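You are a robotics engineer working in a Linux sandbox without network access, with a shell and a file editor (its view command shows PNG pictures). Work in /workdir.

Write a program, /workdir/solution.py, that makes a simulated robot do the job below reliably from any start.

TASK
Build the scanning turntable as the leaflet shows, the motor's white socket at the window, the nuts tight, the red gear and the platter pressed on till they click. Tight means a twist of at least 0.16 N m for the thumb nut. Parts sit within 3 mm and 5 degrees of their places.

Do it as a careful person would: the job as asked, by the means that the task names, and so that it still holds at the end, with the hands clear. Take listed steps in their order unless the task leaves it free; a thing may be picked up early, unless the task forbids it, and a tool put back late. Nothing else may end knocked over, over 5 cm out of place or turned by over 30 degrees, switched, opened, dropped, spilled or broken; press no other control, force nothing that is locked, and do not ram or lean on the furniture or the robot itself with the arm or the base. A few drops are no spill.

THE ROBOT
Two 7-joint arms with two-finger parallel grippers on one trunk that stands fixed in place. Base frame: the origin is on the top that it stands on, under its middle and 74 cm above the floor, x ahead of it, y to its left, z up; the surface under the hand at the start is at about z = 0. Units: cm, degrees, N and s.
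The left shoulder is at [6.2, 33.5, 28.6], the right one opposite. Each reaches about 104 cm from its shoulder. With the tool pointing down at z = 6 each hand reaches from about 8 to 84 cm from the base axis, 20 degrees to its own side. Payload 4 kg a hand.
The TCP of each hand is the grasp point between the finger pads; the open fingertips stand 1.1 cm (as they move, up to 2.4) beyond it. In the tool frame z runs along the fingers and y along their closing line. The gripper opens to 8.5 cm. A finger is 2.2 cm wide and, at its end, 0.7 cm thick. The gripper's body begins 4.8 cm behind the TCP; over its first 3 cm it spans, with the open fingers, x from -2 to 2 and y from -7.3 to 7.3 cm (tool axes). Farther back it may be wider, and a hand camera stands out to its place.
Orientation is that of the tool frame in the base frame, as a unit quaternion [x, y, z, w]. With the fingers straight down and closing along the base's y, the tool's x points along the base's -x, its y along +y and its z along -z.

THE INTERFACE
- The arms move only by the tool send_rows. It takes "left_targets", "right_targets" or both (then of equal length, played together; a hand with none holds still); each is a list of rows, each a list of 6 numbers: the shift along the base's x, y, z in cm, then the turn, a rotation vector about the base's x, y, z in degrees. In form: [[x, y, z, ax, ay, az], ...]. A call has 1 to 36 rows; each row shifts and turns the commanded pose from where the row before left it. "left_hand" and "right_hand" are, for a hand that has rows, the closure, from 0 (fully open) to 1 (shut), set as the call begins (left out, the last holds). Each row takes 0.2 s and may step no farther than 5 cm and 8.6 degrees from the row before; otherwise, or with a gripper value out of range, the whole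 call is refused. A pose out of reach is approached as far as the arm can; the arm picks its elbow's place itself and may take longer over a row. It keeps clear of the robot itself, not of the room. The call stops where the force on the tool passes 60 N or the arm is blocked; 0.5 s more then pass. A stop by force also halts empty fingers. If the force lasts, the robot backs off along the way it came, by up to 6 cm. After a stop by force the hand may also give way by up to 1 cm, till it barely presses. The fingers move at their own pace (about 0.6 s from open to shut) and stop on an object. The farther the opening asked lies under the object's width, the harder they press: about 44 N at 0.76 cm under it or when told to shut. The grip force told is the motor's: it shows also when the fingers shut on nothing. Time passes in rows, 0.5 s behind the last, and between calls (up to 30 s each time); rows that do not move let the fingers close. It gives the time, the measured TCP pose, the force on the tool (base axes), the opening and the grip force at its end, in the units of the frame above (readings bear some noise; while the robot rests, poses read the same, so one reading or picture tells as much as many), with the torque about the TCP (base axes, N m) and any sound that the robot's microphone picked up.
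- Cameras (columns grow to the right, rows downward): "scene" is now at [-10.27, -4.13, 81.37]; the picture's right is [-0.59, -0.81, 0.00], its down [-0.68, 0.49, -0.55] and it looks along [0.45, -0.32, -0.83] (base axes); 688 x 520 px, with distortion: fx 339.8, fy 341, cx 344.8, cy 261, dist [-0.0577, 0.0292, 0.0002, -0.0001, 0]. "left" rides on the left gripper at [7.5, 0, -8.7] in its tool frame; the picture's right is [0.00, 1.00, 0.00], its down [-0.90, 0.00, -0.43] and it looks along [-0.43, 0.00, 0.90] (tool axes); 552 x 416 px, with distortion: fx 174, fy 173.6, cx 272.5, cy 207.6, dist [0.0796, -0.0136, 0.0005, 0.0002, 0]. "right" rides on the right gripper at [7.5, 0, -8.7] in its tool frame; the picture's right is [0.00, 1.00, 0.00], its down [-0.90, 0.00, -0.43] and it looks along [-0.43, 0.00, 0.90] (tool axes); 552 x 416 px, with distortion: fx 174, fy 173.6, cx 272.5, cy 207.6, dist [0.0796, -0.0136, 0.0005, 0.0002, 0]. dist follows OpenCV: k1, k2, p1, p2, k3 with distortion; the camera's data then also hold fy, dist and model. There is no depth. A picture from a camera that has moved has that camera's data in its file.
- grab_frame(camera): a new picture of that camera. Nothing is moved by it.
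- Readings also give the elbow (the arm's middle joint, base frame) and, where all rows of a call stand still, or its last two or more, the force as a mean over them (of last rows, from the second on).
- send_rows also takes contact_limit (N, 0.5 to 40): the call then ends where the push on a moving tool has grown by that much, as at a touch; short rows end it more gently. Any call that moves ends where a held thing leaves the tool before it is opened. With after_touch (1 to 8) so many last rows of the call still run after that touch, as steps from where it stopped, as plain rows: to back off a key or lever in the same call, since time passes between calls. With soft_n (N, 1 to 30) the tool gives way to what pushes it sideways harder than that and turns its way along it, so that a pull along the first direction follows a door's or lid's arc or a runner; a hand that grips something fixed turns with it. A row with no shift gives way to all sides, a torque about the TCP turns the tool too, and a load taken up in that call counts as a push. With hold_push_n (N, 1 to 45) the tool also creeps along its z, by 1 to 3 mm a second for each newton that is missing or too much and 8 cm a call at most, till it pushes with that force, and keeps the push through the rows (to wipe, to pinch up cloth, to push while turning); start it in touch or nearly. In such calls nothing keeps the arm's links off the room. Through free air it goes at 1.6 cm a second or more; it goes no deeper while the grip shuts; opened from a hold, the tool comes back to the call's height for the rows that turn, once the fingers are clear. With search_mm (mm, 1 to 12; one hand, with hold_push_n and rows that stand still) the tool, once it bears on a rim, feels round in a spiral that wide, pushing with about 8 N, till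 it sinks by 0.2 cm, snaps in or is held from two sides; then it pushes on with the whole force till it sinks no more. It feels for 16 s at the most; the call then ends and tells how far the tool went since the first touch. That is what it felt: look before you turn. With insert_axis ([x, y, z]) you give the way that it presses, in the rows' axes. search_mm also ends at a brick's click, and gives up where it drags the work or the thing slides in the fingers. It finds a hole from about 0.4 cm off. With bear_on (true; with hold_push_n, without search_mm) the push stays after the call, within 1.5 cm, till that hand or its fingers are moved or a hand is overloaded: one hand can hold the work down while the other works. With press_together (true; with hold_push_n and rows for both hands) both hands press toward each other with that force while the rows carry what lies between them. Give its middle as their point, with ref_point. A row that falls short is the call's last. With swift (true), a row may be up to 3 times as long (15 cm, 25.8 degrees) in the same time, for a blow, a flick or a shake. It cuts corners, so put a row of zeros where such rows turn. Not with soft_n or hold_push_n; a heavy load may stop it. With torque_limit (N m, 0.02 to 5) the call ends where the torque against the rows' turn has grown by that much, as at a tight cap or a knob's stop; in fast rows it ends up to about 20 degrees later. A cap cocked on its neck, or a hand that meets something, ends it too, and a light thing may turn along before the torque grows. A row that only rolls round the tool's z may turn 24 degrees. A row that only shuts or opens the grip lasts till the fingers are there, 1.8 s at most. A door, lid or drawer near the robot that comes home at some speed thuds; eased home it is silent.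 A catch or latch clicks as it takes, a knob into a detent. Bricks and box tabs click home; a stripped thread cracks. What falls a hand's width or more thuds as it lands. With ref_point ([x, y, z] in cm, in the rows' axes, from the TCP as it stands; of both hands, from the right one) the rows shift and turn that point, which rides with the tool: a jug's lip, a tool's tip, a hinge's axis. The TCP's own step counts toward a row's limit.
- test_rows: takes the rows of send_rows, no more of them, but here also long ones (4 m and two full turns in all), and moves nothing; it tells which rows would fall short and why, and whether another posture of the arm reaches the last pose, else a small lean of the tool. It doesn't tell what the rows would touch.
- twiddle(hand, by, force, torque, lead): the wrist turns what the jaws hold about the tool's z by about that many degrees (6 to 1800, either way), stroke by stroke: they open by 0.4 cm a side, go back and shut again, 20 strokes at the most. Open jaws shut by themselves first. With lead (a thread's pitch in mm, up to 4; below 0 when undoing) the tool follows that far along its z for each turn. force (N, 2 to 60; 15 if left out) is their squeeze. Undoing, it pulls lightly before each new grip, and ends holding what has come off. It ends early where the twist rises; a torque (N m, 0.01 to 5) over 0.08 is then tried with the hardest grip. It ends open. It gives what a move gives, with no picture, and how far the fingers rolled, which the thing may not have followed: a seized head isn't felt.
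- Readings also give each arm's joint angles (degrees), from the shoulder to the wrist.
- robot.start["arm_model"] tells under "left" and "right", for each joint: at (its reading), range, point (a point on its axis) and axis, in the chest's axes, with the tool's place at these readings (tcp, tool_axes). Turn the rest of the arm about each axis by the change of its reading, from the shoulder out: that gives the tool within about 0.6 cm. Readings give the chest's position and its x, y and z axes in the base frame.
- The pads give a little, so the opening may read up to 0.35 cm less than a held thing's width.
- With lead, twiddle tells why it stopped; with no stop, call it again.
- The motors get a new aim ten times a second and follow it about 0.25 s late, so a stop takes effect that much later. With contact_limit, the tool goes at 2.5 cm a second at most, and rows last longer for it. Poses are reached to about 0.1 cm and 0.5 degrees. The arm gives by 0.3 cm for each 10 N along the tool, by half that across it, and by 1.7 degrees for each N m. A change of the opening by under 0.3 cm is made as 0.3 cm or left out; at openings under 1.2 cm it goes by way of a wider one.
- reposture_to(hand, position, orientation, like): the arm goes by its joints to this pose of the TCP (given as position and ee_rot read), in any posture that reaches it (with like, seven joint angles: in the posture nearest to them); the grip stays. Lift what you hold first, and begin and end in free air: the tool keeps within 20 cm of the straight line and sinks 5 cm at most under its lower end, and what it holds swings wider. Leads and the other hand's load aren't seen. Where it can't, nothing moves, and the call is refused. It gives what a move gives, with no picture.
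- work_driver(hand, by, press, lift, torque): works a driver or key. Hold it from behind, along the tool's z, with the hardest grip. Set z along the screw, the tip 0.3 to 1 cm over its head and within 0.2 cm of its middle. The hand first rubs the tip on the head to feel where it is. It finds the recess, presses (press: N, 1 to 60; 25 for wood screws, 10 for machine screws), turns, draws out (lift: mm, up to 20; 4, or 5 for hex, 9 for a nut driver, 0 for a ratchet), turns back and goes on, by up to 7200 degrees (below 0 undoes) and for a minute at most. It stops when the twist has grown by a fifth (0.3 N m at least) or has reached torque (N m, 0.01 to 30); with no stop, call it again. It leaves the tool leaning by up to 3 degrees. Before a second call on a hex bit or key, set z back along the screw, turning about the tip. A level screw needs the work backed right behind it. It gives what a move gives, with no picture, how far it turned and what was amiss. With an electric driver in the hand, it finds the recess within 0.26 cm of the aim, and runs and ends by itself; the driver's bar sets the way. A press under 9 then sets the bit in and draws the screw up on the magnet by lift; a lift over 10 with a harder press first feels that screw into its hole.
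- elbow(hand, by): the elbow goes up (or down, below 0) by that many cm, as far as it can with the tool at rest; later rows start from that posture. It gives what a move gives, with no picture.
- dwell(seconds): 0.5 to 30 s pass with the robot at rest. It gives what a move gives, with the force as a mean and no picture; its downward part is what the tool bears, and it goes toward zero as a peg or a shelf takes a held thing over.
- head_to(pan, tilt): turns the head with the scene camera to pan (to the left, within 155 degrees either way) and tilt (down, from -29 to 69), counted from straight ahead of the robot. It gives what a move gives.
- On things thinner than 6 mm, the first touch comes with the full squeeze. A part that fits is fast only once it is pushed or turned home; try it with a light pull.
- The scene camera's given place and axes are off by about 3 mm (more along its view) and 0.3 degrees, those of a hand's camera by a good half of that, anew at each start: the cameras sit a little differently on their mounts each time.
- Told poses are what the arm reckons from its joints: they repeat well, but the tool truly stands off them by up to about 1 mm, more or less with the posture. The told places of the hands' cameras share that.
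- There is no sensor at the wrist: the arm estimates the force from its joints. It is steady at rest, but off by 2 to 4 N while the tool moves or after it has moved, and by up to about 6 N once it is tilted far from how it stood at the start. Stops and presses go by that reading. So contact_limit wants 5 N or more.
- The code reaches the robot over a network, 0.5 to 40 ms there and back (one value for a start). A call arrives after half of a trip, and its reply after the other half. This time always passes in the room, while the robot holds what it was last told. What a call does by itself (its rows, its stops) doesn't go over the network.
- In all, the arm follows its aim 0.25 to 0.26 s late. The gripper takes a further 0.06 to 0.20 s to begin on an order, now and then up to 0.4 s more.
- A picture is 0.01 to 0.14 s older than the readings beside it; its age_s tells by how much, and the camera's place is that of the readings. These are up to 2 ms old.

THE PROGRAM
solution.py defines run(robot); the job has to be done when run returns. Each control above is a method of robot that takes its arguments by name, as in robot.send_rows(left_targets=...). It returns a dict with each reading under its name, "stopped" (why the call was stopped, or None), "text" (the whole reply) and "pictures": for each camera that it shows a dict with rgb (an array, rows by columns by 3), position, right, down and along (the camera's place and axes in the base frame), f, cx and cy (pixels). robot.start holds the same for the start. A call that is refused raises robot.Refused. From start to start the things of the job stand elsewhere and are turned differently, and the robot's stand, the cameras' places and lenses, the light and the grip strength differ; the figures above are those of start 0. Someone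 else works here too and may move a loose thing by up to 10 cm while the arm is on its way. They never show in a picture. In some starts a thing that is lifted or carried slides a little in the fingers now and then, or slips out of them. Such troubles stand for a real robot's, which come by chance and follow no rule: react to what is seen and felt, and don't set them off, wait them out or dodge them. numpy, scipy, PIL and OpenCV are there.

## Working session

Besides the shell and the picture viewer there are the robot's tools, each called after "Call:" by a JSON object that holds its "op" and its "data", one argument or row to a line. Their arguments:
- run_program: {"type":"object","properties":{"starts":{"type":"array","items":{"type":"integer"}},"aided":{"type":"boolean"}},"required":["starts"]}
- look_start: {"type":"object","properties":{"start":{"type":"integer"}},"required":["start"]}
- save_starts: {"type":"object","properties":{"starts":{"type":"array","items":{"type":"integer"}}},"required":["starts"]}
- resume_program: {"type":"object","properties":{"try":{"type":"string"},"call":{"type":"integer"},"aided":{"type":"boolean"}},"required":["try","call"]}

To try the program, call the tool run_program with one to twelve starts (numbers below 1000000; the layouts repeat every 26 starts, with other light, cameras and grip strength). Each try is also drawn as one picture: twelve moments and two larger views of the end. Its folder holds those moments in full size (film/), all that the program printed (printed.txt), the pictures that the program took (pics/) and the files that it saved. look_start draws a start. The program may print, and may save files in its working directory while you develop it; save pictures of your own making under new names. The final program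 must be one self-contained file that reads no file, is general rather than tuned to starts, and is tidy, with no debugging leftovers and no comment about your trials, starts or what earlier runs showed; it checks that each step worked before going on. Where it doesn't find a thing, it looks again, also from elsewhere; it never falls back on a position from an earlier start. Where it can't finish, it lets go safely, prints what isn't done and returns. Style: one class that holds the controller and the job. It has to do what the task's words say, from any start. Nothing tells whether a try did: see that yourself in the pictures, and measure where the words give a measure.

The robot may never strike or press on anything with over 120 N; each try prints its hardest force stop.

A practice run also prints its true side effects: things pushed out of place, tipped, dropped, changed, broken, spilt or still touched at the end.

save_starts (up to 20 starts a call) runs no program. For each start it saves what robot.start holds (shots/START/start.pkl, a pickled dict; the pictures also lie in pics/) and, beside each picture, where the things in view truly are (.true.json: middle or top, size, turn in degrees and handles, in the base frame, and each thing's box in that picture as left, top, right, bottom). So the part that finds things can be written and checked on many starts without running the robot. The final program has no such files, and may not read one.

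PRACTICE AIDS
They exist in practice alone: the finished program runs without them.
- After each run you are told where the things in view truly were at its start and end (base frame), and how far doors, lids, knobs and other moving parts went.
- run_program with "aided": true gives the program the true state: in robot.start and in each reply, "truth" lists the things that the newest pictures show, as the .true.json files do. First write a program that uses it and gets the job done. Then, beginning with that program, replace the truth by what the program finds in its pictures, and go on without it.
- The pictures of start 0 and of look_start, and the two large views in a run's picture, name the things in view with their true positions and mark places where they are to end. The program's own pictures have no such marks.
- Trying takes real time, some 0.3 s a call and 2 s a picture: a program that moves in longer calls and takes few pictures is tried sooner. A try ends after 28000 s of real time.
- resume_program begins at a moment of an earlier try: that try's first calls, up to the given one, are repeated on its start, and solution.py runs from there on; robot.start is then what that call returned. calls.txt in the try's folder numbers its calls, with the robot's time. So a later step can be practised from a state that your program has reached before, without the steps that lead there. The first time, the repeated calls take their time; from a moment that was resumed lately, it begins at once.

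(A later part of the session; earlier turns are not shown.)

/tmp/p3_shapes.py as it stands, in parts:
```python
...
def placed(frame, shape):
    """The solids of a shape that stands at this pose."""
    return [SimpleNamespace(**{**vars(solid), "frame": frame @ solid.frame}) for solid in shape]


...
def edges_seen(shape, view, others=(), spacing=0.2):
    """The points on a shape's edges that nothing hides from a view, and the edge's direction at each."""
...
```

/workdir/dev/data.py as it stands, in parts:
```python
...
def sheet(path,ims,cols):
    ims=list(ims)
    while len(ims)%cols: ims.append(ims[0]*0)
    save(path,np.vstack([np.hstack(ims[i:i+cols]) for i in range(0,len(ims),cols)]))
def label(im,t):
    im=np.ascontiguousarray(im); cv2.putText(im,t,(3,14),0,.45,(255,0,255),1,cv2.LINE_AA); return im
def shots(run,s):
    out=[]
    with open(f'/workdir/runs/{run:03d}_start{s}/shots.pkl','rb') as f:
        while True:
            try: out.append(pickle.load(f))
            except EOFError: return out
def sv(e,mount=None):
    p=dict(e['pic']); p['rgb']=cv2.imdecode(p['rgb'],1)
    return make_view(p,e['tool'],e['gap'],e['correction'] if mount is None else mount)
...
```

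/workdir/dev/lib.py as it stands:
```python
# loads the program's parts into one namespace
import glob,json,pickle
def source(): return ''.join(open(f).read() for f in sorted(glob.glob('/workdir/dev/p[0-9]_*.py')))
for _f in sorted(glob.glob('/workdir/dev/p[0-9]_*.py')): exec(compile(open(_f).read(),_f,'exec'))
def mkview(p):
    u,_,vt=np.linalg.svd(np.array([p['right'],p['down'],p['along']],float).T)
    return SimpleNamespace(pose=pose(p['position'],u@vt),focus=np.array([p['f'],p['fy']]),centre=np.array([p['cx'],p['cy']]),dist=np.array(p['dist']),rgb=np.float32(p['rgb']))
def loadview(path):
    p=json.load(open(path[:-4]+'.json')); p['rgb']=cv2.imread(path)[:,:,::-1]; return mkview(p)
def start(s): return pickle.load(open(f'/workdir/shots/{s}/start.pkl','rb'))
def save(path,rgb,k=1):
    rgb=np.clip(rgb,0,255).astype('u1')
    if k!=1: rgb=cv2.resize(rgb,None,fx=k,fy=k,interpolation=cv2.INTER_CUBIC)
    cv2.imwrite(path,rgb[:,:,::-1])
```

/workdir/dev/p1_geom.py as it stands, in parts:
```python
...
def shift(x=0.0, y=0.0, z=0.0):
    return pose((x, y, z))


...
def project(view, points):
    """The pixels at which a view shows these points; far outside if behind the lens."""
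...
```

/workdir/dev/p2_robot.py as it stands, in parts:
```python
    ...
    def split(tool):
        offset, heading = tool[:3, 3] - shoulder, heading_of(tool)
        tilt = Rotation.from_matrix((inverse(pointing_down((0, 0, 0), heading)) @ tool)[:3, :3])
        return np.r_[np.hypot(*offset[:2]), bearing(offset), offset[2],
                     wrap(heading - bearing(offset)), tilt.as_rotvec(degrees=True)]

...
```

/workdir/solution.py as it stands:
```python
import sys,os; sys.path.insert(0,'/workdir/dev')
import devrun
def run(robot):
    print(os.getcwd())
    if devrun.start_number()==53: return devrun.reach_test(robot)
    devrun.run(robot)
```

```bash
cd /workdir/runs; cat > ../dev/nt.py <<'E'
import sys,re
# nt.py run start [from-step-regex] [skip-regex]
L=open(f'/workdir/runs/{int(sys.argv[1]):03d}_start{sys.argv[2]}/notes.txt').read().split('\n')
frm=sys.argv[3] if len(sys.argv)>3 else ''; skip=sys.argv[4] if len(sys.argv)>4 else '^$'; n=int(sys.argv[5]) if len(sys.argv)>5 else 999
on=not frm
for l in L:
    on=on or bool(re.search(frm,l))
    if on and not re.search(skip,l):
        print(re.sub(r'kind=|score=|force=','',l).replace('-0.00','0').replace('0.00','0').replace('the commanded pose is now the measured one','')[:190]); n-=1
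        if not n: break
E
python3 ../dev/nt.py 17 54 '' 'last look|grip kind|inspect|elbow| base score' 150
```

```text
13 c2 #-1 reposture_to dt=9.00 q3=[67.10 39.70]
22 c4 #-1 reposture_to dt=7.70 q3=[-27.60 -0.90]
55 c32 #13 survey found=pla1.2/1.0 rin1.1/0.8 bri1.0/0.7 mot1.1/0.9 sun1.2/0.8 pla1.1/0.9 pla1.1/0.9 pla1.1/0.8 nut1.2/0.9 nut1.1/0.9 nut1.2/0.8 bea1.1/0.8 bea1.0/0.9 bea1.0/0.8 spa1.1/1.0 s
55 c32 #13 === motor post=None cpu=20.10
81 c40 #17 socket lead=0.16 yaw=-179.12
97 c52 #19 held motor 0.62 moved=[0.04 -0.01 0 0 -0.53 0] true=d[0.33 0.04 0.12]tilt1yaw91.0
99 c54 #20 held motor 0.66 moved=[0.12 0.10 0 0 0.26 0] true=d[0.36 -0.09 -0.01]tilt1yaw91.0
108 c62 #20 lowered motor foot=1.22 off=[0.06 -0.02] [1.10 -1.80 1.60]
113 c69 #22 on seat motor 1.37 off=[0.01 0.03 0.17 -0.76 0.15 0.37] true=d[0.19 0.07 0]tilt0yaw91.0
113 c69 #22 === sun post=None cpu=22.07
132 c87 #27 held sun 0.72 moved=[0.07 -0.04 0 0 -0.02 0] true=d[-0.08 0.07 -0.06]tilt1yaw104.0
135 c90 #28 held sun 0.68 moved=[0.02 0.07 0 0 0.02 0] true=d[0 -0.10 0.02]tilt0yaw105.0
143 c98 #28 lowered sun foot=5.41 off=[-0.02 0.05] [1.70 2.20 4.00]
151 c106 #28 touch sun high=0.06 [1.10 0 2.60]
154 c107 #28 EVENT control=send_rows stopped=None heard=snap tool=[41.24 3.04 11.49 yaw45.0 tilt180] [-5.70 -5.70 35.50]
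154 c107 #28 press high=-0.08 clicked=True [-5.70 -5.70 35.50]
157 c113 #30 on seat sun 1.07 off=[0 0 0.05 -0.41 0.57 0] true=d[-0.01 -0.03 0.05]tilt0yaw105.0
157 c113 #30 === spacer post=0 cpu=23.35
175 c131 #35 held spacer 0.36 moved=[-0.02 0.03 0 0 -0.02 0] true=d[0.04 -0.05 -0.02]tilt0yaw62.0
178 c134 #36 held spacer 0.46 moved=[-0.06 -0.03 0 0 -0.01 0] true=d[0 0 0.01]tilt0yaw62.0
185 c141 #36 lowered spacer foot=4.86 off=[-0.03 -0.02] [-0.30 1.10 3.10]
192 c148 #38 on seat spacer 1.20 off=[-0.03 0 -0.11 0.01 -0.06 0] true=d[-0.05 -0.03 0]tilt0yaw62.0
192 c148 #38 === spacer post=1 cpu=24.88
209 c166 #43 held spacer 0.33 moved=[0.02 0.03 0 0 -0.02 0] true=d[0.06 0.02 -0.04]tilt0yaw137.0
212 c169 #44 held spacer 0.39 moved=[-0.10 0.03 0 0 -0.01 0] true=d[0.02 -0.02 0.04]tilt0yaw137.0
219 c176 #44 lowered spacer foot=4.95 off=[-0.01 -0.04] [1.50 0.90 3.10]
224 c183 #46 on seat spacer 1.28 off=[-0.04 0.08 -0.01 -0.99 -1.17 0] true=d[-0.03 0 0]tilt0yaw135.0
224 c183 #46 === spacer post=2 cpu=26.19
244 c201 #51 held spacer 0.53 moved=[0.02 0.02 0 0 -0.08 0] true=d[-0.02 -0.01 -0.02]tilt0yaw91.0
247 c204 #52 held spacer 0.59 moved=[-0.10 0 0 0 -0.05 0] true=d[-0.08 0.02 0.06]tilt0yaw91.0
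254 c211 #52 lowered spacer foot=4.84 off=[-0.05 0.04] [1.00 -0.20 2.20]
260 c218 #54 on seat spacer 1.30 off=[0.07 -0.01 -0.17 1.25 -0.82 0] true=d[0 -0.02 0]tilt0yaw94.0
260 c218 #54 === bearing post=0 cpu=27.49
279 c236 #59 held bearing 0.64 moved=[0.17 0.04 0 0 -0.13 0] true=d[0.12 0.01 -0.03]tilt0yaw47.0
281 c239 #60 held bearing 0.61 moved=[-0.06 0 0 0 -0.05 0] true=d[-0.15 -0.02 -0.03]tilt0yaw47.0
285 c244 #60 lowered bearing foot=8.43 off=[0.02 -0.02] [1.60 1.50 0.20]
287 c245 #60 pushed foot=7.86 [-0.10 0.20 -3.10]
295 c253 #60 touch bearing high=2.10 [0.10 0.90 3.00]
297 c254 #60 press high=-0.11 clicked=False [-4.50 -6.20 28.40]
303 c260 #62 on seat bearing 0.85 off=[-0.13 0 0.45 -1.39 -0.72 0] true=d[-0.28 -0.14 -0.05]tilt0yaw46.0
303 c260 #62 TROUBLE what=the bearing is not seen at its place
307 c264 #64 on seat bearing 0.70 off=[0 -0.03 0.04 1.29 -0.09 0] true=d[-0.28 -0.14 -0.05]tilt0yaw46.0
314 c269 #64 touch bearing high=-0.09 [0.90 -0.50 4.50]
317 c270 #64 press high=-0.12 clicked=False [-5.30 -7.90 34.90]
322 c276 #66 on seat bearing 0.72 off=[-0.10 0.02 0.46 0.30 -0.12 0] true=d[-0.28 -0.14 -0.05]tilt0yaw46.0
322 c276 #66 TROUBLE what=the bearing is not seen at its place
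326 c280 #68 on seat bearing 0.71 off=[0 -0.01 0.03 1.34 0.37 0] true=d[-0.28 -0.14 -0.05]tilt0yaw46.0
334 c285 #68 touch bearing high=-0.08 [-0.10 0.40 3.70]
336 c286 #68 press high=-0.11 clicked=False [-6.50 -6.30 34.90]
337 c287 #68 EVENT control=send_rows stopped=stopped in row 1 (right hand): the held thing left the tool;  heard=None tool=[37.42 2.94 10.06 yaw30.1 tilt180] [0.30 0.80 0.70]
341 c292 #70 on seat bearing 0.64 off=[0.03 0.01 0 0.37 0.32 0] true=d[-0.28 -0.14 -0.05]tilt0yaw47.0
341 c292 #70 === bearing post=1 cpu=30.67
360 c310 #75 held bearing 0.60 moved=[-0.09 -0.01 0 0 0.01 0] true=d[0.01 -0.07 -0.13]tilt1yaw136.0
362 c313 #76 held bearing 0.53 moved=[0.07 0.04 0 0 0.02 0] true=d[0.01 0.04 -0.17]tilt1yaw137.0
368 c320 #76 lowered bearing foot=8.57 off=[0 0.06] [0.70 1.50 1.10]
370 c321 #76 pushed foot=6.54 [-2.50 -0.40 19.00]
380 c329 #76 touch bearing high=0.74 [0.50 0.70 2.90]
382 c330 #76 press high=-0.11 clicked=False [-5.90 -7.50 34.60]
387 c336 #78 on seat bearing 1.15 off=[0.01 0 0.11 -0.84 0.39 0] true=d[-0.01 -0.01 -0.05]tilt0yaw137.0
387 c336 #78 === bearing post=2 cpu=32.40
405 c354 #83 held bearing 0.67 moved=[0.05 0.05 0 0 -0.17 0] true=d[0.03 0.06 0.08]tilt0yaw92.0
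408 c357 #84 held bearing 0.62 moved=[0.01 0.01 0 0 -0.06 0] true=d[-0.04 0.03 0.06]tilt0yaw92.0
415 c364 #84 lowered bearing foot=8.37 off=[0.03 0.09] [0.10 1.60 1.90]
416 c365 #84 pushed foot=7.63 [-0.70 0.80 -5.90]
425 c373 #84 touch bearing high=2.01 [1.30 0.80 1.80]
427 c374 #84 press high=-0.10 clicked=False [-5.30 -6.10 32.50]
433 c380 #86 on seat bearing 1.27 off=[-0.05 0.15 0.03 1.37 1.65 0] true=d[-0.10 0.16 -0.05]tilt0yaw91.0
433 c380 #86 === planet post=0 cpu=34.16
452 c398 #91 held planet 0.57 moved=[0.05 0 0.01 0 -0.46 0] true=d[-0.05 -0.02 0.02]tilt1yaw-39.0
452 c398 #91 teeth sun clear=0.99 turn=-0.08
454 c401 #92 held planet 0.57 moved=[-0.03 0 0 0 -0.39 0] true=d[-0.04 0.02 0]tilt1yaw-38.0
454 c401 #92 teeth sun clear=0.99 turn=0.19
464 c413 #92 lowered planet foot=5.50 off=[0 0.02] [0.40 3.60 4.10]
470 c420 #94 on seat planet 0.97 off=[0.01 0 0.07 0.02 1.60 0] true=d[0.01 -0.02 0]tilt0yaw-38.0
470 c420 #94 === planet post=1 cpu=35.64
492 c438 #99 held planet 0.38 moved=[-0.06 0.03 -0.01 0 -0.08 0] true=d[0.10 -0.10 -0.13]tilt0yaw162.0
492 c438 #99 teeth sun clear=0.98 turn=0.04
492 c438 #99 teeth planet clear=0.99 turn=-0.13
494 c441 #100 held planet 0.44 moved=[0 0 0 0 0.16 0] true=d[0.03 0.02 -0.15]tilt0yaw162.0
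494 c441 #100 teeth sun clear=0.98 turn=0.22
494 c441 #100 teeth planet clear=0.99 turn=0.03
504 c452 #100 lowered planet foot=5.60 off=[0.02 0.02] [1.10 1.50 5.10]
509 c459 #102 on seat planet 0.96 off=[0.03 -0.01 0.12 -1.07 -0.63 0] true=d[-0.01 -0.05 0]tilt0yaw162.0
509 c459 #102 === planet post=2 cpu=37.31
531 c477 #107 held planet 0.54 moved=[0.04 0.02 0 0 -0.29 0] true=d[-0.05 -0.06 -0.04]tilt0yaw22.0
531 c477 #107 teeth sun clear=0.99 turn=-0.05
531 c477 #107 teeth planet clear=0.96 turn=-0.02
531 c477 #107 teeth planet clear=0.92 turn=-0.52
534 c480 #108 held planet 0.56 moved=[-0.03 0.02 0 0 -0.39 0] true=d[-0.03 -0.08 0]tilt0yaw22.0
534 c480 #108 teeth sun clear=0.86 turn=0.78
534 c480 #108 teeth planet clear=0.71 turn=0.74
534 c480 #108 teeth planet clear=0.75 turn=-1.77
545 c491 #108 lowered planet foot=5.52 off=[0.03 0.06] [1.10 1.10 3.30]
550 c498 #110 on seat planet 1.09 off=[0.07 0.06 0 0.57 -0.50 0] true=d[0.02 0.01 0]tilt0yaw22.0
550 c498 #110 === ring post=None cpu=39.00
569 c516 #115 held ring 0.43 moved=[-0.01 -0.02 0 -0.05 -0.12 0.02] true=d[-0.07 0.01 -0.06]tilt0yaw119.0
569 c516 #115 teeth sun clear=0.99 turn=-0.92
569 c516 #115 teeth planet clear=0.94 turn=-0.52
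569 c516 #115 teeth planet clear=0.88 turn=1.98
569 c516 #115 teeth planet clear=0.99 turn=0.30
572 c519 #116 held ring 0.48 moved=[0.01 0.02 0 0.23 0.11 -0.01] true=d[-0.01 -0.08 -0.10]tilt0yaw118.0
572 c519 #116 teeth sun clear=0.28 turn=4.66
572 c519 #116 teeth planet clear=0.76 turn=1.09
572 c519 #116 teeth planet clear=0.71 turn=0.48
572 c519 #116 teeth planet clear=0.84 turn=-1.04
581 c527 #116 lowered ring foot=6.02 off=[-0.14 0.06] [-1.50 1.30 2.20]
590 c528 #116 searched foot=6.09 off=[-0.10 0.15] text=stopped in row 5 (right hand): it sank and bears again, or is held from two sides; 
590 c528 #116 TROUBLE what=the ring did not go onto its seat
593 c531 #117 held ring 0.43 moved=[0.03 0.01 0 -0.13 -0.35 0.01] true=d[-0.01 0.01 -0.09]tilt0yaw119.0
593 c531 #117 teeth sun clear=0.96 turn=-1.23
593 c531 #117 teeth planet clear=0.50 turn=0.57
593 c531 #117 teeth planet clear=0.94 turn=-0.42
593 c531 #117 teeth planet clear=0.99 turn=5.30
597 c534 #118 held ring 0.49 moved=[0.01 0.05 0 0.39 0.10 -0.02] true=d[-0.05 -0.02 -0.15]tilt0yaw120.0
597 c534 #118 teeth sun clear=0.43 turn=1.82
597 c534 #118 teeth planet clear=0.24 turn=1.92
597 c534 #118 teeth planet clear=0.66 turn=-0.01
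597 c534 #118 teeth planet clear=0.72 turn=-1.11
604 c540 #118 lowered ring foot=6.28 off=[0.01 0.05] [-1.60 1.20 2.10]
609 c541 #118 searched foot=5.52 off=[-0.04 0.14] text=stopped in row 5 (right hand): it sank and bears again, or is held from two sides; 
614 c548 #120 on seat ring 1.04 off=[-0.07 0.10 -0.01 -0.66 -0.39 0] true=d[-0.07 0.13 0.05]tilt0yaw119.0
614 c548 #120 === bridge post=None cpu=42.09
634 c566 #125 held bridge 0.58 moved=[0.02 0.04 0 0 -0.03 -0.28] true=d[-0.97 -0.08 -0.05]tilt0yaw93.0
638 c569 #126 held bridge 0.56 moved=[-0.09 0.03 0 0 -0.89 -0.35] true=d[-1.00 -0.10 0.02]tilt1yaw92.0
644 c576 #126 lowered bridge foot=6.25 off=[0.04 -0.03] [0.20 1.40 6.10]
651 c583 #128 on seat bridge 1.04 off=[0.04 0.01 0.10 -1.20 0.15 0.22] true=d[-0.93 -0.05 -0.05]tilt0yaw92.0
651 c583 #128 === nut post=0 cpu=45.68
670 c601 #133 held nut 0.83 moved=[-0.02 0.02 0 0 -0.23 0] true=d[-0.01 0.03 0.02]tilt1yaw93.0
673 c604 #134 held nut 0.79 moved=[-0.01 -0.05 0 0 -0.24 0] true=d[-0.05 0.05 0.06]tilt1yaw93.0
678 c610 #134 lowered nut foot=8.27 off=[-0.09 0.01] [-0.80 0.20 5.80]
744 c616 #134 twiddle high=0.39 off=[-0.03 -0.02] stopped=None rolled=900 joints=[76.20 39.30 43.30 97.30 -31.00 56.30 -170.60]
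816 c618 #134 twiddle high=0.12 off=[-0.02 -0.06] stopped=None rolled=900 joints=[74.70 39.30 42.10 97.30 -31.50 56.30 -169.50]
855 c620 #134 twiddle high=0.04 off=[-0.03 -0.13] stopped=the twist at the wrist rose to the torque asked for rolled=332.00 joints=[63.90 35.60 24.20 97.00 -18.80 51.90 -109.90]
858 c623 #134 tighten twist=0.28 rest=0.07 z=11.85 gap=2.44
860 c624 #134 tighten twist=0.21 rest=0.07 z=11.83 gap=2.44
861 c625 #134 tighten twist=0.07 rest=0.07 z=11.79 gap=2.44
862 c626 #134 tighten twist=0.06 rest=0.07 z=11.75 gap=2.40
864 c627 #134 tighten twist=0.17 rest=0.07 z=11.72 gap=2.40
865 c628 #134 tighten twist=0.28 rest=0.07 z=11.68 gap=2.40
866 c629 #134 tighten twist=0.38 rest=0.07 z=11.68 gap=2.40
872 c636 #136 on seat nut 0.69 off=[-0.03 -0.12 0.07 -0.96 2.07 0] true=d[-0.08 -0.05 0]tilt0yaw96.0
872 c636 #136 === nut post=1 cpu=48.89
888 c651 #141 held nut 0.86 moved=[0.05 0.02 0 0 -0.18 0] true=d[-2.15 7.15 -4.41]tilt0yaw96.0
891 c654 #142 held nut 0.80 moved=[-0.06 0.02 0 0 -0.24 0] true=d[-5.76 3.05 -2.37]tilt0yaw96.0
897 c661 #142 lowered nut foot=8.34 off=[0.01 -0.04] [1.30 1.80 2.90]
964 c667 #142 twiddle high=0.51 off=[-0.05 -0.04] stopped=None rolled=900 joints=[60.80 38.00 30.50 93.20 -21.80 54.90 -125.40]
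1024 c669 #142 twiddle high=0.16 off=[-0.03 -0.03] stopped=None rolled=780 joints=[69.40 41.90 45.90 94.30 -34.20 58.20 -175.00]
1076 c671 #142 twiddle high=-0.01 off=[-0.04 -0.04] stopped=the twist at the wrist rose to the torque asked for rolled=450 joints=[49.00 36.00 11.10 93.80 -7.60 50.40 -69.70]
1079 c674 #142 tighten twist=0.27 rest=-0.02 z=11.80 gap=2.40
1081 c675 #142 tighten twist=0.35 rest=-0.02 z=11.80 gap=2.40
```

```bash
cd /workdir/runs; for s in 52 53 55 54 64 71 72; do d=017_start$s; echo $s $(stat -c %y $d/solution.py | cut -c12-19) $(stat -c %y $d/pics/$(ls $d/pics | sed -n 5p) | cut -c12-19) $(stat -c %y $d/notes.txt | cut -c12-19) $(stat -c %y $d/film.png | cut -c12-19) $(tail -1 $d/calls.txt); done; python3 ../dev/nt.py 17 54 '=== nut post=2' 'last look|grip kind|elbow|held nut' 45; python3 ../dev/nt.py 17 64 '' 'elbow|repos' 16
```

```text
52 22:49:06 00:00:00 23:05:42 00:00:00 563 635.7 s reposture_to
53 22:49:18 00:00:00 22:49:36 00:00:00 245 26.1 s test_rows
55 22:49:06 00:00:00 23:07:01 00:00:00 556 645.3 s send_rows
54 22:49:19 00:00:00 23:55:57 00:00:00 991 1752.3 s reposture_to
64 22:49:06 00:00:00 22:57:54 00:00:00 269 425.1 s reposture_to
71 22:49:20 00:00:00 23:11:42 00:00:00 619 709.4 s send_rows
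72 22:49:06 00:00:00 00:14:13 00:00:00 1061 1892.5 s reposture_to
1086 c682 #144 === nut post=2 cpu=52.06
1093 c688 #147 inspect nut 1.16 colour=0.73 frame=[62.06 -9.49 0 yaw0.0 tilt0] true=d[-0.06 -0.01 0]tilt0yaw93.0
1106 c700 #149 held nut 0.79 moved=[-0.01 0.02 0 0 -0.20 0] true=d[-0.05 -0.02 -0.01]tilt1yaw96.0
1106 c700 #149 base 0.55 moved=[0 -0.06 -0.28]
1109 c703 #150 held nut 0.78 moved=[0.01 -0.01 0 0 -0.24 0] true=d[0.03 0.05 0.07]tilt1yaw95.0
1109 c703 #150 base 0.48 moved=[0 -0.04 0.17]
1115 c710 #150 lowered nut foot=8.28 off=[0 0.05] [0.90 3.50 4.10]
1180 c716 #150 twiddle high=0.50 off=[0 0.07] stopped=None rolled=900 joints=[68.30 44.90 38.90 83.30 -30.20 62.90 -171.60]
1252 c718 #150 twiddle high=0.19 off=[0.02 0.09] stopped=None rolled=900 joints=[67.90 44.50 37.50 84.10 -29.20 61.20 -173.00]
1291 c720 #150 twiddle high=0.14 off=[0.02 0.11] stopped=the twist at the wrist rose to the torque asked for rolled=322.00 joints=[58.50 41.80 20.20 83.20 -15.80 57.90 -112.90]
1294 c723 #150 tighten twist=0.34 rest=-0.07 z=11.96 gap=2.44
1300 c730 #152 on seat nut 0.62 off=[0.06 0.03 0.07 -0.56 0.25 0] true=d[0.07 0.06 0]tilt0yaw99.0
1300 c730 #152 === platter post=None cpu=55.27
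1306 c736 #155 inspect platter 1.25 colour=1.00 frame=[36.40 -13.74 1.20 yaw0.0 tilt0] true=None
1320 c748 #157 held platter 0.65 moved=[0.06 0.10 0 0 -0.36 0] true=None
1320 c748 #157 base 0.52 moved=[0.08 0.10 0.04]
1329 c758 #157 lowered platter foot=6.94 off=[0.06 0.05] [0 1.20 3.80]
1334 c765 #157 touch platter high=-0.43 [-0.10 0.10 0.40]
1334 c765 #157 TROUBLE what=the platter is not on its seat
1337 c769 #159 on seat platter 0.22 off=[-0.01 -0.04 1.00 0.12 -0.27 0] true=None
1357 c789 #169 base 0.20 moved=[-0.13 -0.12 1.08]
1367 c795 #172 base anew 0.10 moved=[0.02 -0.06 103.62]
1367 c795 #172 survey found= corr=[-0.07 0.03 -0.19 -0.42 0.09 -0.14] base=[40.96 2.93 1.20 yaw92.2 tilt0]
1367 c795 #172 TROUBLE what=the base is not to be seen
1415 c815 #182 base 0.20 moved=[-0.14 -0.12 0.30]
1425 c821 #185 base anew 0.10 moved=[0.02 -0.04 109.49]
1425 c821 #185 survey found= corr=[-0.07 0.03 -0.19 -0.42 0.09 -0.14] base=[40.96 2.93 1.20 yaw92.2 tilt0]
1425 c821 #185 TROUBLE what=the base is not to be seen
1490 c857 #203 base 0.19 moved=[-0.04 -0.04 1.06]
1498 c863 #206 base anew 0.11 moved=[0.02 -0.03 -28.24]
1498 c863 #206 survey found= corr=[-0.07 0.03 -0.19 -0.42 0.09 -0.14] base=[40.96 2.93 1.20 yaw92.2 tilt0]
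1498 c863 #206 TROUBLE what=the base is not to be seen
1560 c899 #224 base 0.20 moved=[-0.04 -0.03 1.40]
1569 c905 #227 base anew 0.10 moved=[0.04 -0.03 -130.26]
1569 c905 #227 survey found= corr=[-0.07 0.03 -0.19 -0.42 0.09 -0.14] base=[40.96 2.93 1.20 yaw92.2 tilt0]
1569 c905 #227 TROUBLE what=the base is not to be seen
1634 c941 #245 base 0.19 moved=[-0.03 -0.02 0.02]
1643 c947 #248 base anew 0.10 moved=[0.03 -0.04 0.36]
1643 c947 #248 survey found= corr=[-0.07 0.03 -0.19 -0.42 0.09 -0.14] base=[40.96 2.93 1.20 yaw92.2 tilt0]
1643 c947 #248 TROUBLE what=the base is not to be seen
1707 c983 #266 base 0.19 moved=[-0.03 0 1.00]
1716 c989 #269 base anew 0.09 moved=[0.02 -0.05 66.50]
1716 c989 #269 survey found= corr=[-0.07 0.03 -0.19 -0.42 0.09 -0.14] base=[40.96 2.93 1.20 yaw92.2 tilt0]
1716 c989 #269 TROUBLE what=the base is not to be seen
1752 c991 #269 reposture_to dt=3.20 q3=[-57.10 -0.80]
54 c32 #13 base 0.56 moved=[0.01 -0.01 0.10]
54 c32 #13 survey found=pla1.2/1.0 rin1.0/0.8 bri1.0/0.7 mot1.1/1.0 sun1.3/0.8 pla1.2/0.9 pla1.1/0.9 pla1.0/1.0 nut1.1/0.9 nut1.1/0.9 nut1.1/0.8 bea1.0/0.9 bea1.0/0.9 bea1.1/0.8 spa1.1/0.9 s
54 c32 #13 === motor post=None cpu=23.37
82 c40 #17 inspect motor 1.24 colour=0.91 frame=[54.28 -6.25 1.20 yaw46.8 tilt0] true=d[-0.28 0.15 0]tilt0yaw-133.0
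82 c40 #17 socket lead=0.07 yaw=-133.21
86 c43 #18 last look motor 0.52 moved=[0 0]
93 c49 #18 grip motor gap=4.20 off=[-0.09 0.05 0.06]
98 c52 #19 held motor 0.58 moved=[0.07 0.08 0 0 -0.87 0] true=d[0.22 0.25 0.03]tilt0yaw137.0
98 c52 #19 base 0.54 moved=[-0.03 -0.03 -0.32]
99 c54 #20 held motor 0.60 moved=[-0.08 0.03 0 0 -0.37 0] true=d[0.09 0.20 0.04]tilt1yaw137.0
99 c54 #20 base 0.55 moved=[-0.02 -0.03 -0.51]
108 c62 #20 lowered motor foot=1.95 off=[-0.05 -0.01] [-0.30 -0.30 -2.60]
116 c63 #20 searched foot=1.19 off=[-0.03 -0.82] text=None
122 c70 #22 on seat motor 0.29 off=[-0.07 0.09 1.57 2.37 1.62 -0.94] true=d[0.17 -0.49 0]tilt0yaw136.0
122 c70 #22 TROUBLE what=the motor is not seen at its place
126 c74 #24 on seat motor 0.28 off=[-0.09 0 1.48 0.75 0.46 0.77] true=d[0.17 -0.49 0]tilt0yaw136.0
```

```bash
cd /workdir/runs; for s in 52 55 71 72; do echo "## $s"; python3 ../dev/nt.py 17 $s '=== ring' 'last look|grip kind|inspect|elbow| base score|teeth sun|teeth kind=sun|repos' 22; done
```

```text
## 52
520 c466 #102 === ring post=None cpu=39.02
541 c486 #107 held ring 0.45 moved=[0.07 0.01 0.01 0.14 -0.08 -0.05] true=d[0.11 -0.09 0.02]tilt1yaw22.0
541 c486 #107 teeth planet clear=0.96 turn=-1.93
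541 c486 #107 teeth planet clear=0.92 turn=3.34
541 c486 #107 teeth planet clear=0.97 turn=-0.19
544 c489 #108 held ring 0.49 moved=[0.09 -0.36 0.01 -0.55 1.37 0.03] true=d[0.01 -0.05 -0.10]tilt0yaw23.0
544 c489 #108 teeth planet clear=0.85 turn=2.46
544 c489 #108 teeth planet clear=0.64 turn=-0.51
544 c489 #108 teeth planet clear=0.72 turn=-1.12
553 c497 #108 lowered ring foot=6.39 off=[0.24 0.01] [2.30 -0.20 1.80]
563 c498 #108 searched foot=6.57 off=[0.33 0.10] text=stopped in row 5 (right hand): it sank and bears again, or is held from two sides; 
563 c498 #108 TROUBLE what=the ring did not go onto its seat
566 c501 #109 held ring 0.46 moved=[-0.06 0.45 -0.01 0.69 -1.13 0.16] true=d[-0.33 -0.22 -0.21]tilt0yaw23.0
566 c501 #109 teeth planet clear=0.45 turn=-2.39
566 c501 #109 teeth planet clear=0.92 turn=0.41
566 c501 #109 teeth planet clear=0.37 turn=1.02
570 c504 #110 held ring 0.49 moved=[0.05 -0.04 0 0.04 -0.07 0.14] true=d[0.12 -0.02 -0.07]tilt1yaw23.0
570 c504 #110 teeth planet clear=0.15 turn=-1.97
570 c504 #110 teeth planet clear=0.67 turn=-0.71
570 c504 #110 teeth planet clear=0.46 turn=1.40
577 c511 #110 lowered ring foot=6.00 off=[0.12 0.12] [0.30 1.10 3.10]
588 c512 #110 searched foot=5.53 off=[-0.28 -0.39] text=stopped in row 5 (right hand): it sank and bears again, or is held from two sides; 
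## 55
564 c486 #106 === ring post=None cpu=42.84
584 c504 #111 held ring 0.35 moved=[-0.15 0.36 -0.04 0.02 -0.53 0.10] true=d[-0.06 -0.10 -0.50]tilt4yaw-107.0
584 c504 #111 teeth planet clear=0.97 turn=-0.08
584 c504 #111 teeth planet clear=0.92 turn=0.85
584 c504 #111 teeth planet clear=0.96 turn=0.15
585 c506 #112 held ring 0.41 moved=[-0.04 -0.01 0 -0.27 0.01 -0.01] true=d[0.03 0.29 -0.46]tilt4yaw-107.0
585 c506 #112 teeth planet clear=0.81 turn=-0.86
585 c506 #112 teeth planet clear=0.24 turn=0.55
585 c506 #112 teeth planet clear=0.85 turn=0.01
592 c513 #112 lowered ring foot=6.48 off=[0.11 -0.14] [0.90 -2.80 2.20]
597 c514 #112 searched foot=6.28 off=[0.24 -0.40] text=stopped in row 5 (right hand): it sank and bears again, or is held from two sides; 
597 c514 #112 TROUBLE what=the ring did not go onto its seat
600 c517 #113 held ring 0.33 moved=[-0.05 0.06 -0.01 -0.05 -0.47 0.06] true=d[0 0.18 -1.13]tilt8yaw-114.0
600 c517 #113 teeth planet clear=0.97 turn=0.48
600 c517 #113 teeth planet clear=0.54 turn=1.43
600 c517 #113 teeth planet clear=0.38 turn=5.37
602 c519 #114 held ring 0.33 moved=[-0.06 0.28 -0.02 -0.11 -0.56 0.01] true=d[0.08 0.22 -1.09]tilt8yaw-114.0
602 c519 #114 teeth planet clear=0.73 turn=-0.50
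602 c519 #114 teeth planet clear=0.32 turn=-1.28
602 c519 #114 teeth planet clear=0.66 turn=2.68
610 c527 #114 lowered ring foot=6.44 off=[0.03 -0.16] [1.60 -1.60 1.30]
613 c528 #114 searched foot=5.95 off=[0.14 -0.43] text=stopped in row 5 (right hand): it sank and bears again, or is held from two sides; 
## 71
574 c521 #121 === ring post=None cpu=47.39
598 c542 #126 held ring 0.25 moved=[0.31 0.12 -0.06 0.29 -0.04 0.13] true=d[0.50 0.15 -0.44]tilt5yaw-40.0
598 c542 #126 teeth planet clear=0.99 turn=-0.78
598 c542 #126 teeth planet clear=0.97 turn=0.06
598 c542 #126 teeth planet clear=0.97 turn=-0.12
601 c545 #127 held ring 0.26 moved=[0.06 0.02 -0.01 -0.14 0.19 0.05] true=d[0.15 0.15 -0.52]tilt5yaw-39.0
601 c545 #127 teeth planet clear=0.81 turn=-0.50
601 c545 #127 teeth planet clear=0.57 turn=-1.25
601 c545 #127 teeth planet clear=0.64 turn=0.14
608 c553 #127 lowered ring foot=6.60 off=[0 -0.12] [-0.70 -1.70 -0.50]
612 c554 #127 searched foot=5.79 off=[-0.13 -0.39] text=stopped in row 5 (right hand): it sank and bears again, or is held from two sides; 
617 c561 #129 on seat ring 0.81 off=[0 -0.01 0.94 -0.59 2.36 0] true=d[0.10 -0.15 0.75]tilt6yaw-40.0
617 c561 #129 TROUBLE what=the ring is not seen at its place
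620 c565 #131 on seat ring 0.77 off=[0.01 -0.01 1.01 -0.68 0.74 0] true=d[0.10 -0.15 0.75]tilt6yaw-40.0
630 c575 #133 held ring 0.31 moved=[0 -0.04 0 -0.07 0.35 -0.02] true=d[0.04 0 -0.29]tilt5yaw8.0
630 c575 #133 teeth planet clear=0.95 turn=6.27
630 c575 #133 teeth planet clear=0.99 turn=3.13
630 c575 #133 teeth planet clear=0.49 turn=-2.33
633 c578 #134 held ring 0.33 moved=[-0.09 -0.05 0 -0.10 0.39 -0.02] true=d[-0.01 -0.14 -0.26]tilt5yaw10.0
633 c578 #134 teeth planet clear=0.72 turn=0.21
633 c578 #134 teeth planet clear=0.85 turn=-0.16
633 c578 #134 teeth planet clear=0.33 turn=-2.37
## 72
578 c501 #109 === ring post=None cpu=43.96
602 c519 #114 held ring 0.46 moved=[-0.04 -0.02 0 -0.71 -0.32 -0.03] true=d[-0.04 -0.05 -0.03]tilt1yaw147.0
602 c519 #114 teeth planet clear=0.96 turn=0.10
602 c519 #114 teeth planet clear=0.97 turn=0.12
602 c519 #114 teeth planet clear=0.91 turn=-0.05
604 c521 #115 held ring 0.49 moved=[-0.08 -0.09 0 0.02 0.13 -0.01] true=d[-0.08 0.02 0.03]tilt0yaw147.0
604 c521 #115 teeth planet clear=0.84 turn=-1.17
604 c521 #115 teeth planet clear=0.91 turn=-0.81
604 c521 #115 teeth planet clear=0.66 turn=-0.33
610 c528 #115 lowered ring foot=5.38 off=[0.03 0] [-0.20 -0.70 1.60]
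616 c535 #117 on seat ring 0.99 off=[0.09 -0.04 -0.02 -0.11 0.24 0] true=d[0.09 -0.05 0.05]tilt0yaw146.0
616 c535 #117 === bridge post=None cpu=46.12
634 c550 #121 TROUBLE what=the bridge can't be brought to its seat as it is held
636 c551 #121 TROUBLE what=the bridge can't be brought to its seat as it is held
664 c575 #126 held bridge 0.59 moved=[-0.01 -0.02 0 0 -0.33 0.06] true=d[-0.69 -0.67 -0.05]tilt0yaw135.0
667 c577 #127 held bridge 0.57 moved=[-0.03 -0.04 0 0 -0.83 0.07] true=d[-0.72 -0.65 -0.05]tilt0yaw135.0
674 c584 #127 lowered bridge foot=6.20 off=[-0.03 -0.03] [-0.20 -1.30 1.80]
682 c591 #129 on seat bridge 1.03 off=[-0.05 0.03 0.07 0.71 0.22 0.09] true=d[-0.67 -0.63 -0.05]tilt0yaw135.0
682 c591 #129 === nut post=0 cpu=51.14
704 c609 #134 held nut 0.59 moved=[-0.01 -0.05 0 0 0.01 0] true=d[0.04 0.10 0.01]tilt0yaw135.0
706 c612 #135 held nut 0.67 moved=[-0.04 -0.01 0 0 -0.16 0] true=d[0.02 -0.03 0]tilt0yaw135.0
712 c619 #135 lowered nut foot=8.28 off=[-0.08 -0.02] [-1.20 -0.20 2.30]
```

```bash
cd /workdir/dev; cat > t15.py <<'E'
from data import *
ims=[]
S=shots(17,54)
for i in (153,156,157,158,159,170):
    e=S[i]; v=sv(e); im=v.rgb.copy()
    if i>=158:
        p,a=edges_seen(placed(e['base']@shift(z=6.8),SHAPES['platter']),v)
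        for q in project(v,p): cv2.circle(im,tuple(np.int32(q+.5)),0,(255,0,0),-1)
    ims.append(label(im.astype('u1'),f"{i} {e['who'][-3:]}"))
sheet('../v/a.png',ims,3)
E
python3 t15.py
```

```text
Traceback (most recent call last):
  File "/workdir/dev/t15.py", line 1, in <module>
    from data import *
  File "/workdir/dev/data.py", line 1, in <module>
    from lib import *
  File "/workdir/dev/lib.py", line 4, in <module>
    for _f in sorted(glob.glob('/workdir/dev/p[0-9]_*.py')): exec(compile(open(_f).read(),_f,'exec'))
                                                             ~~~~^^^^^^^^^^^^^^^^^^^^^^^^^^^^^^^^^^^^
  File "/workdir/dev/p1_geom.py", line 9, in <module>
    from scipy.spatial.transform import Rotation
  File "scipy/spatial/_ckdtree.pyx", line 11, in init scipy.spatial._ckdtree
  File "/workdir/dev/nt.py", line 3, in <module>
    L=open(f'/workdir/runs/{int(sys.argv[1]):03d}_start{sys.argv[2]}/notes.txt').read().split('\n')
                                ~~~~~~~~^^^
IndexError: list index out of range
```

View /workdir/v/a.png

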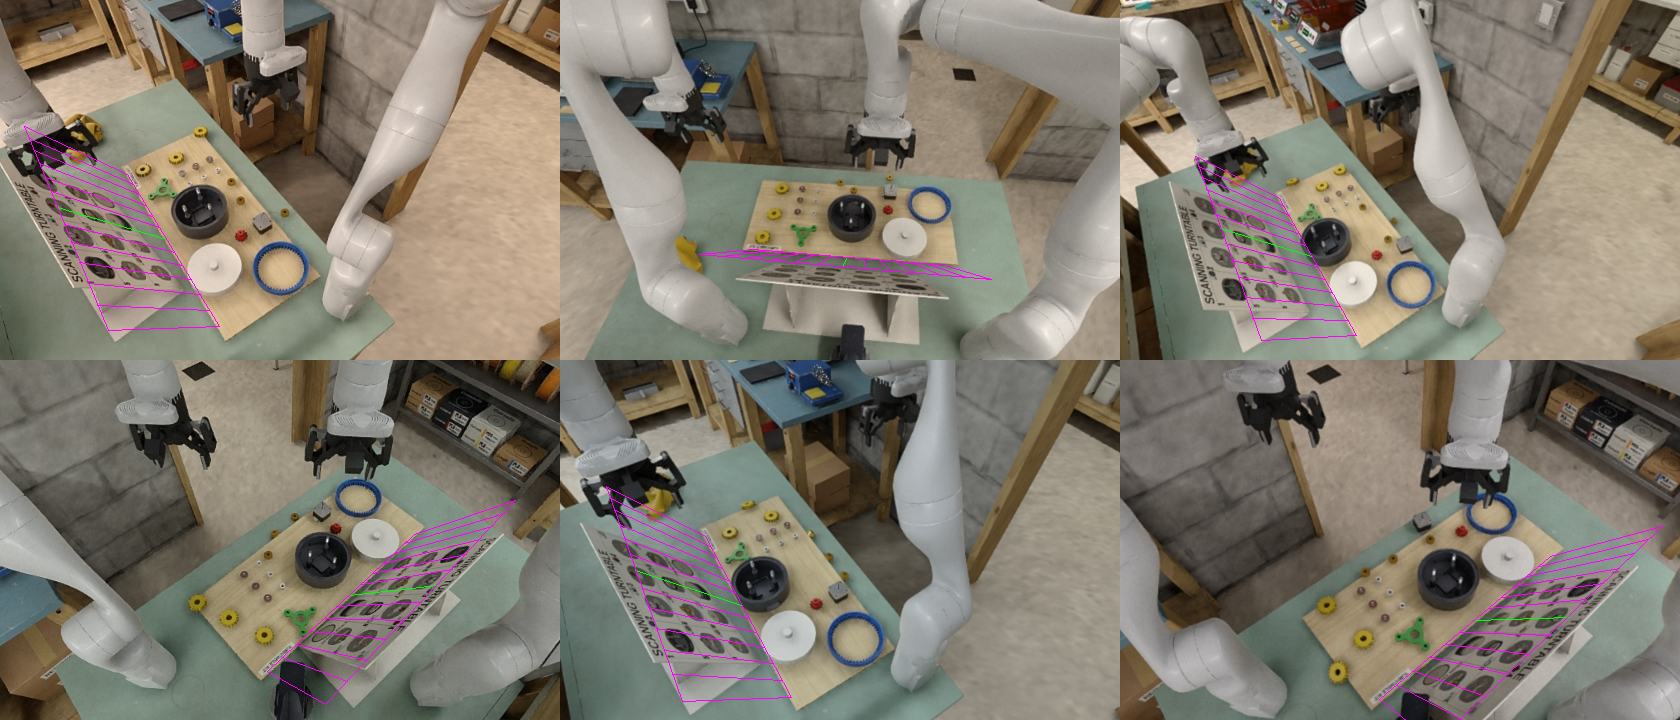

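```bash
cd /workdir/dev; mv nt.py shown.py; rm -f __pycache__/nt.*; python3 t15.py
```

```text
(no output)
```

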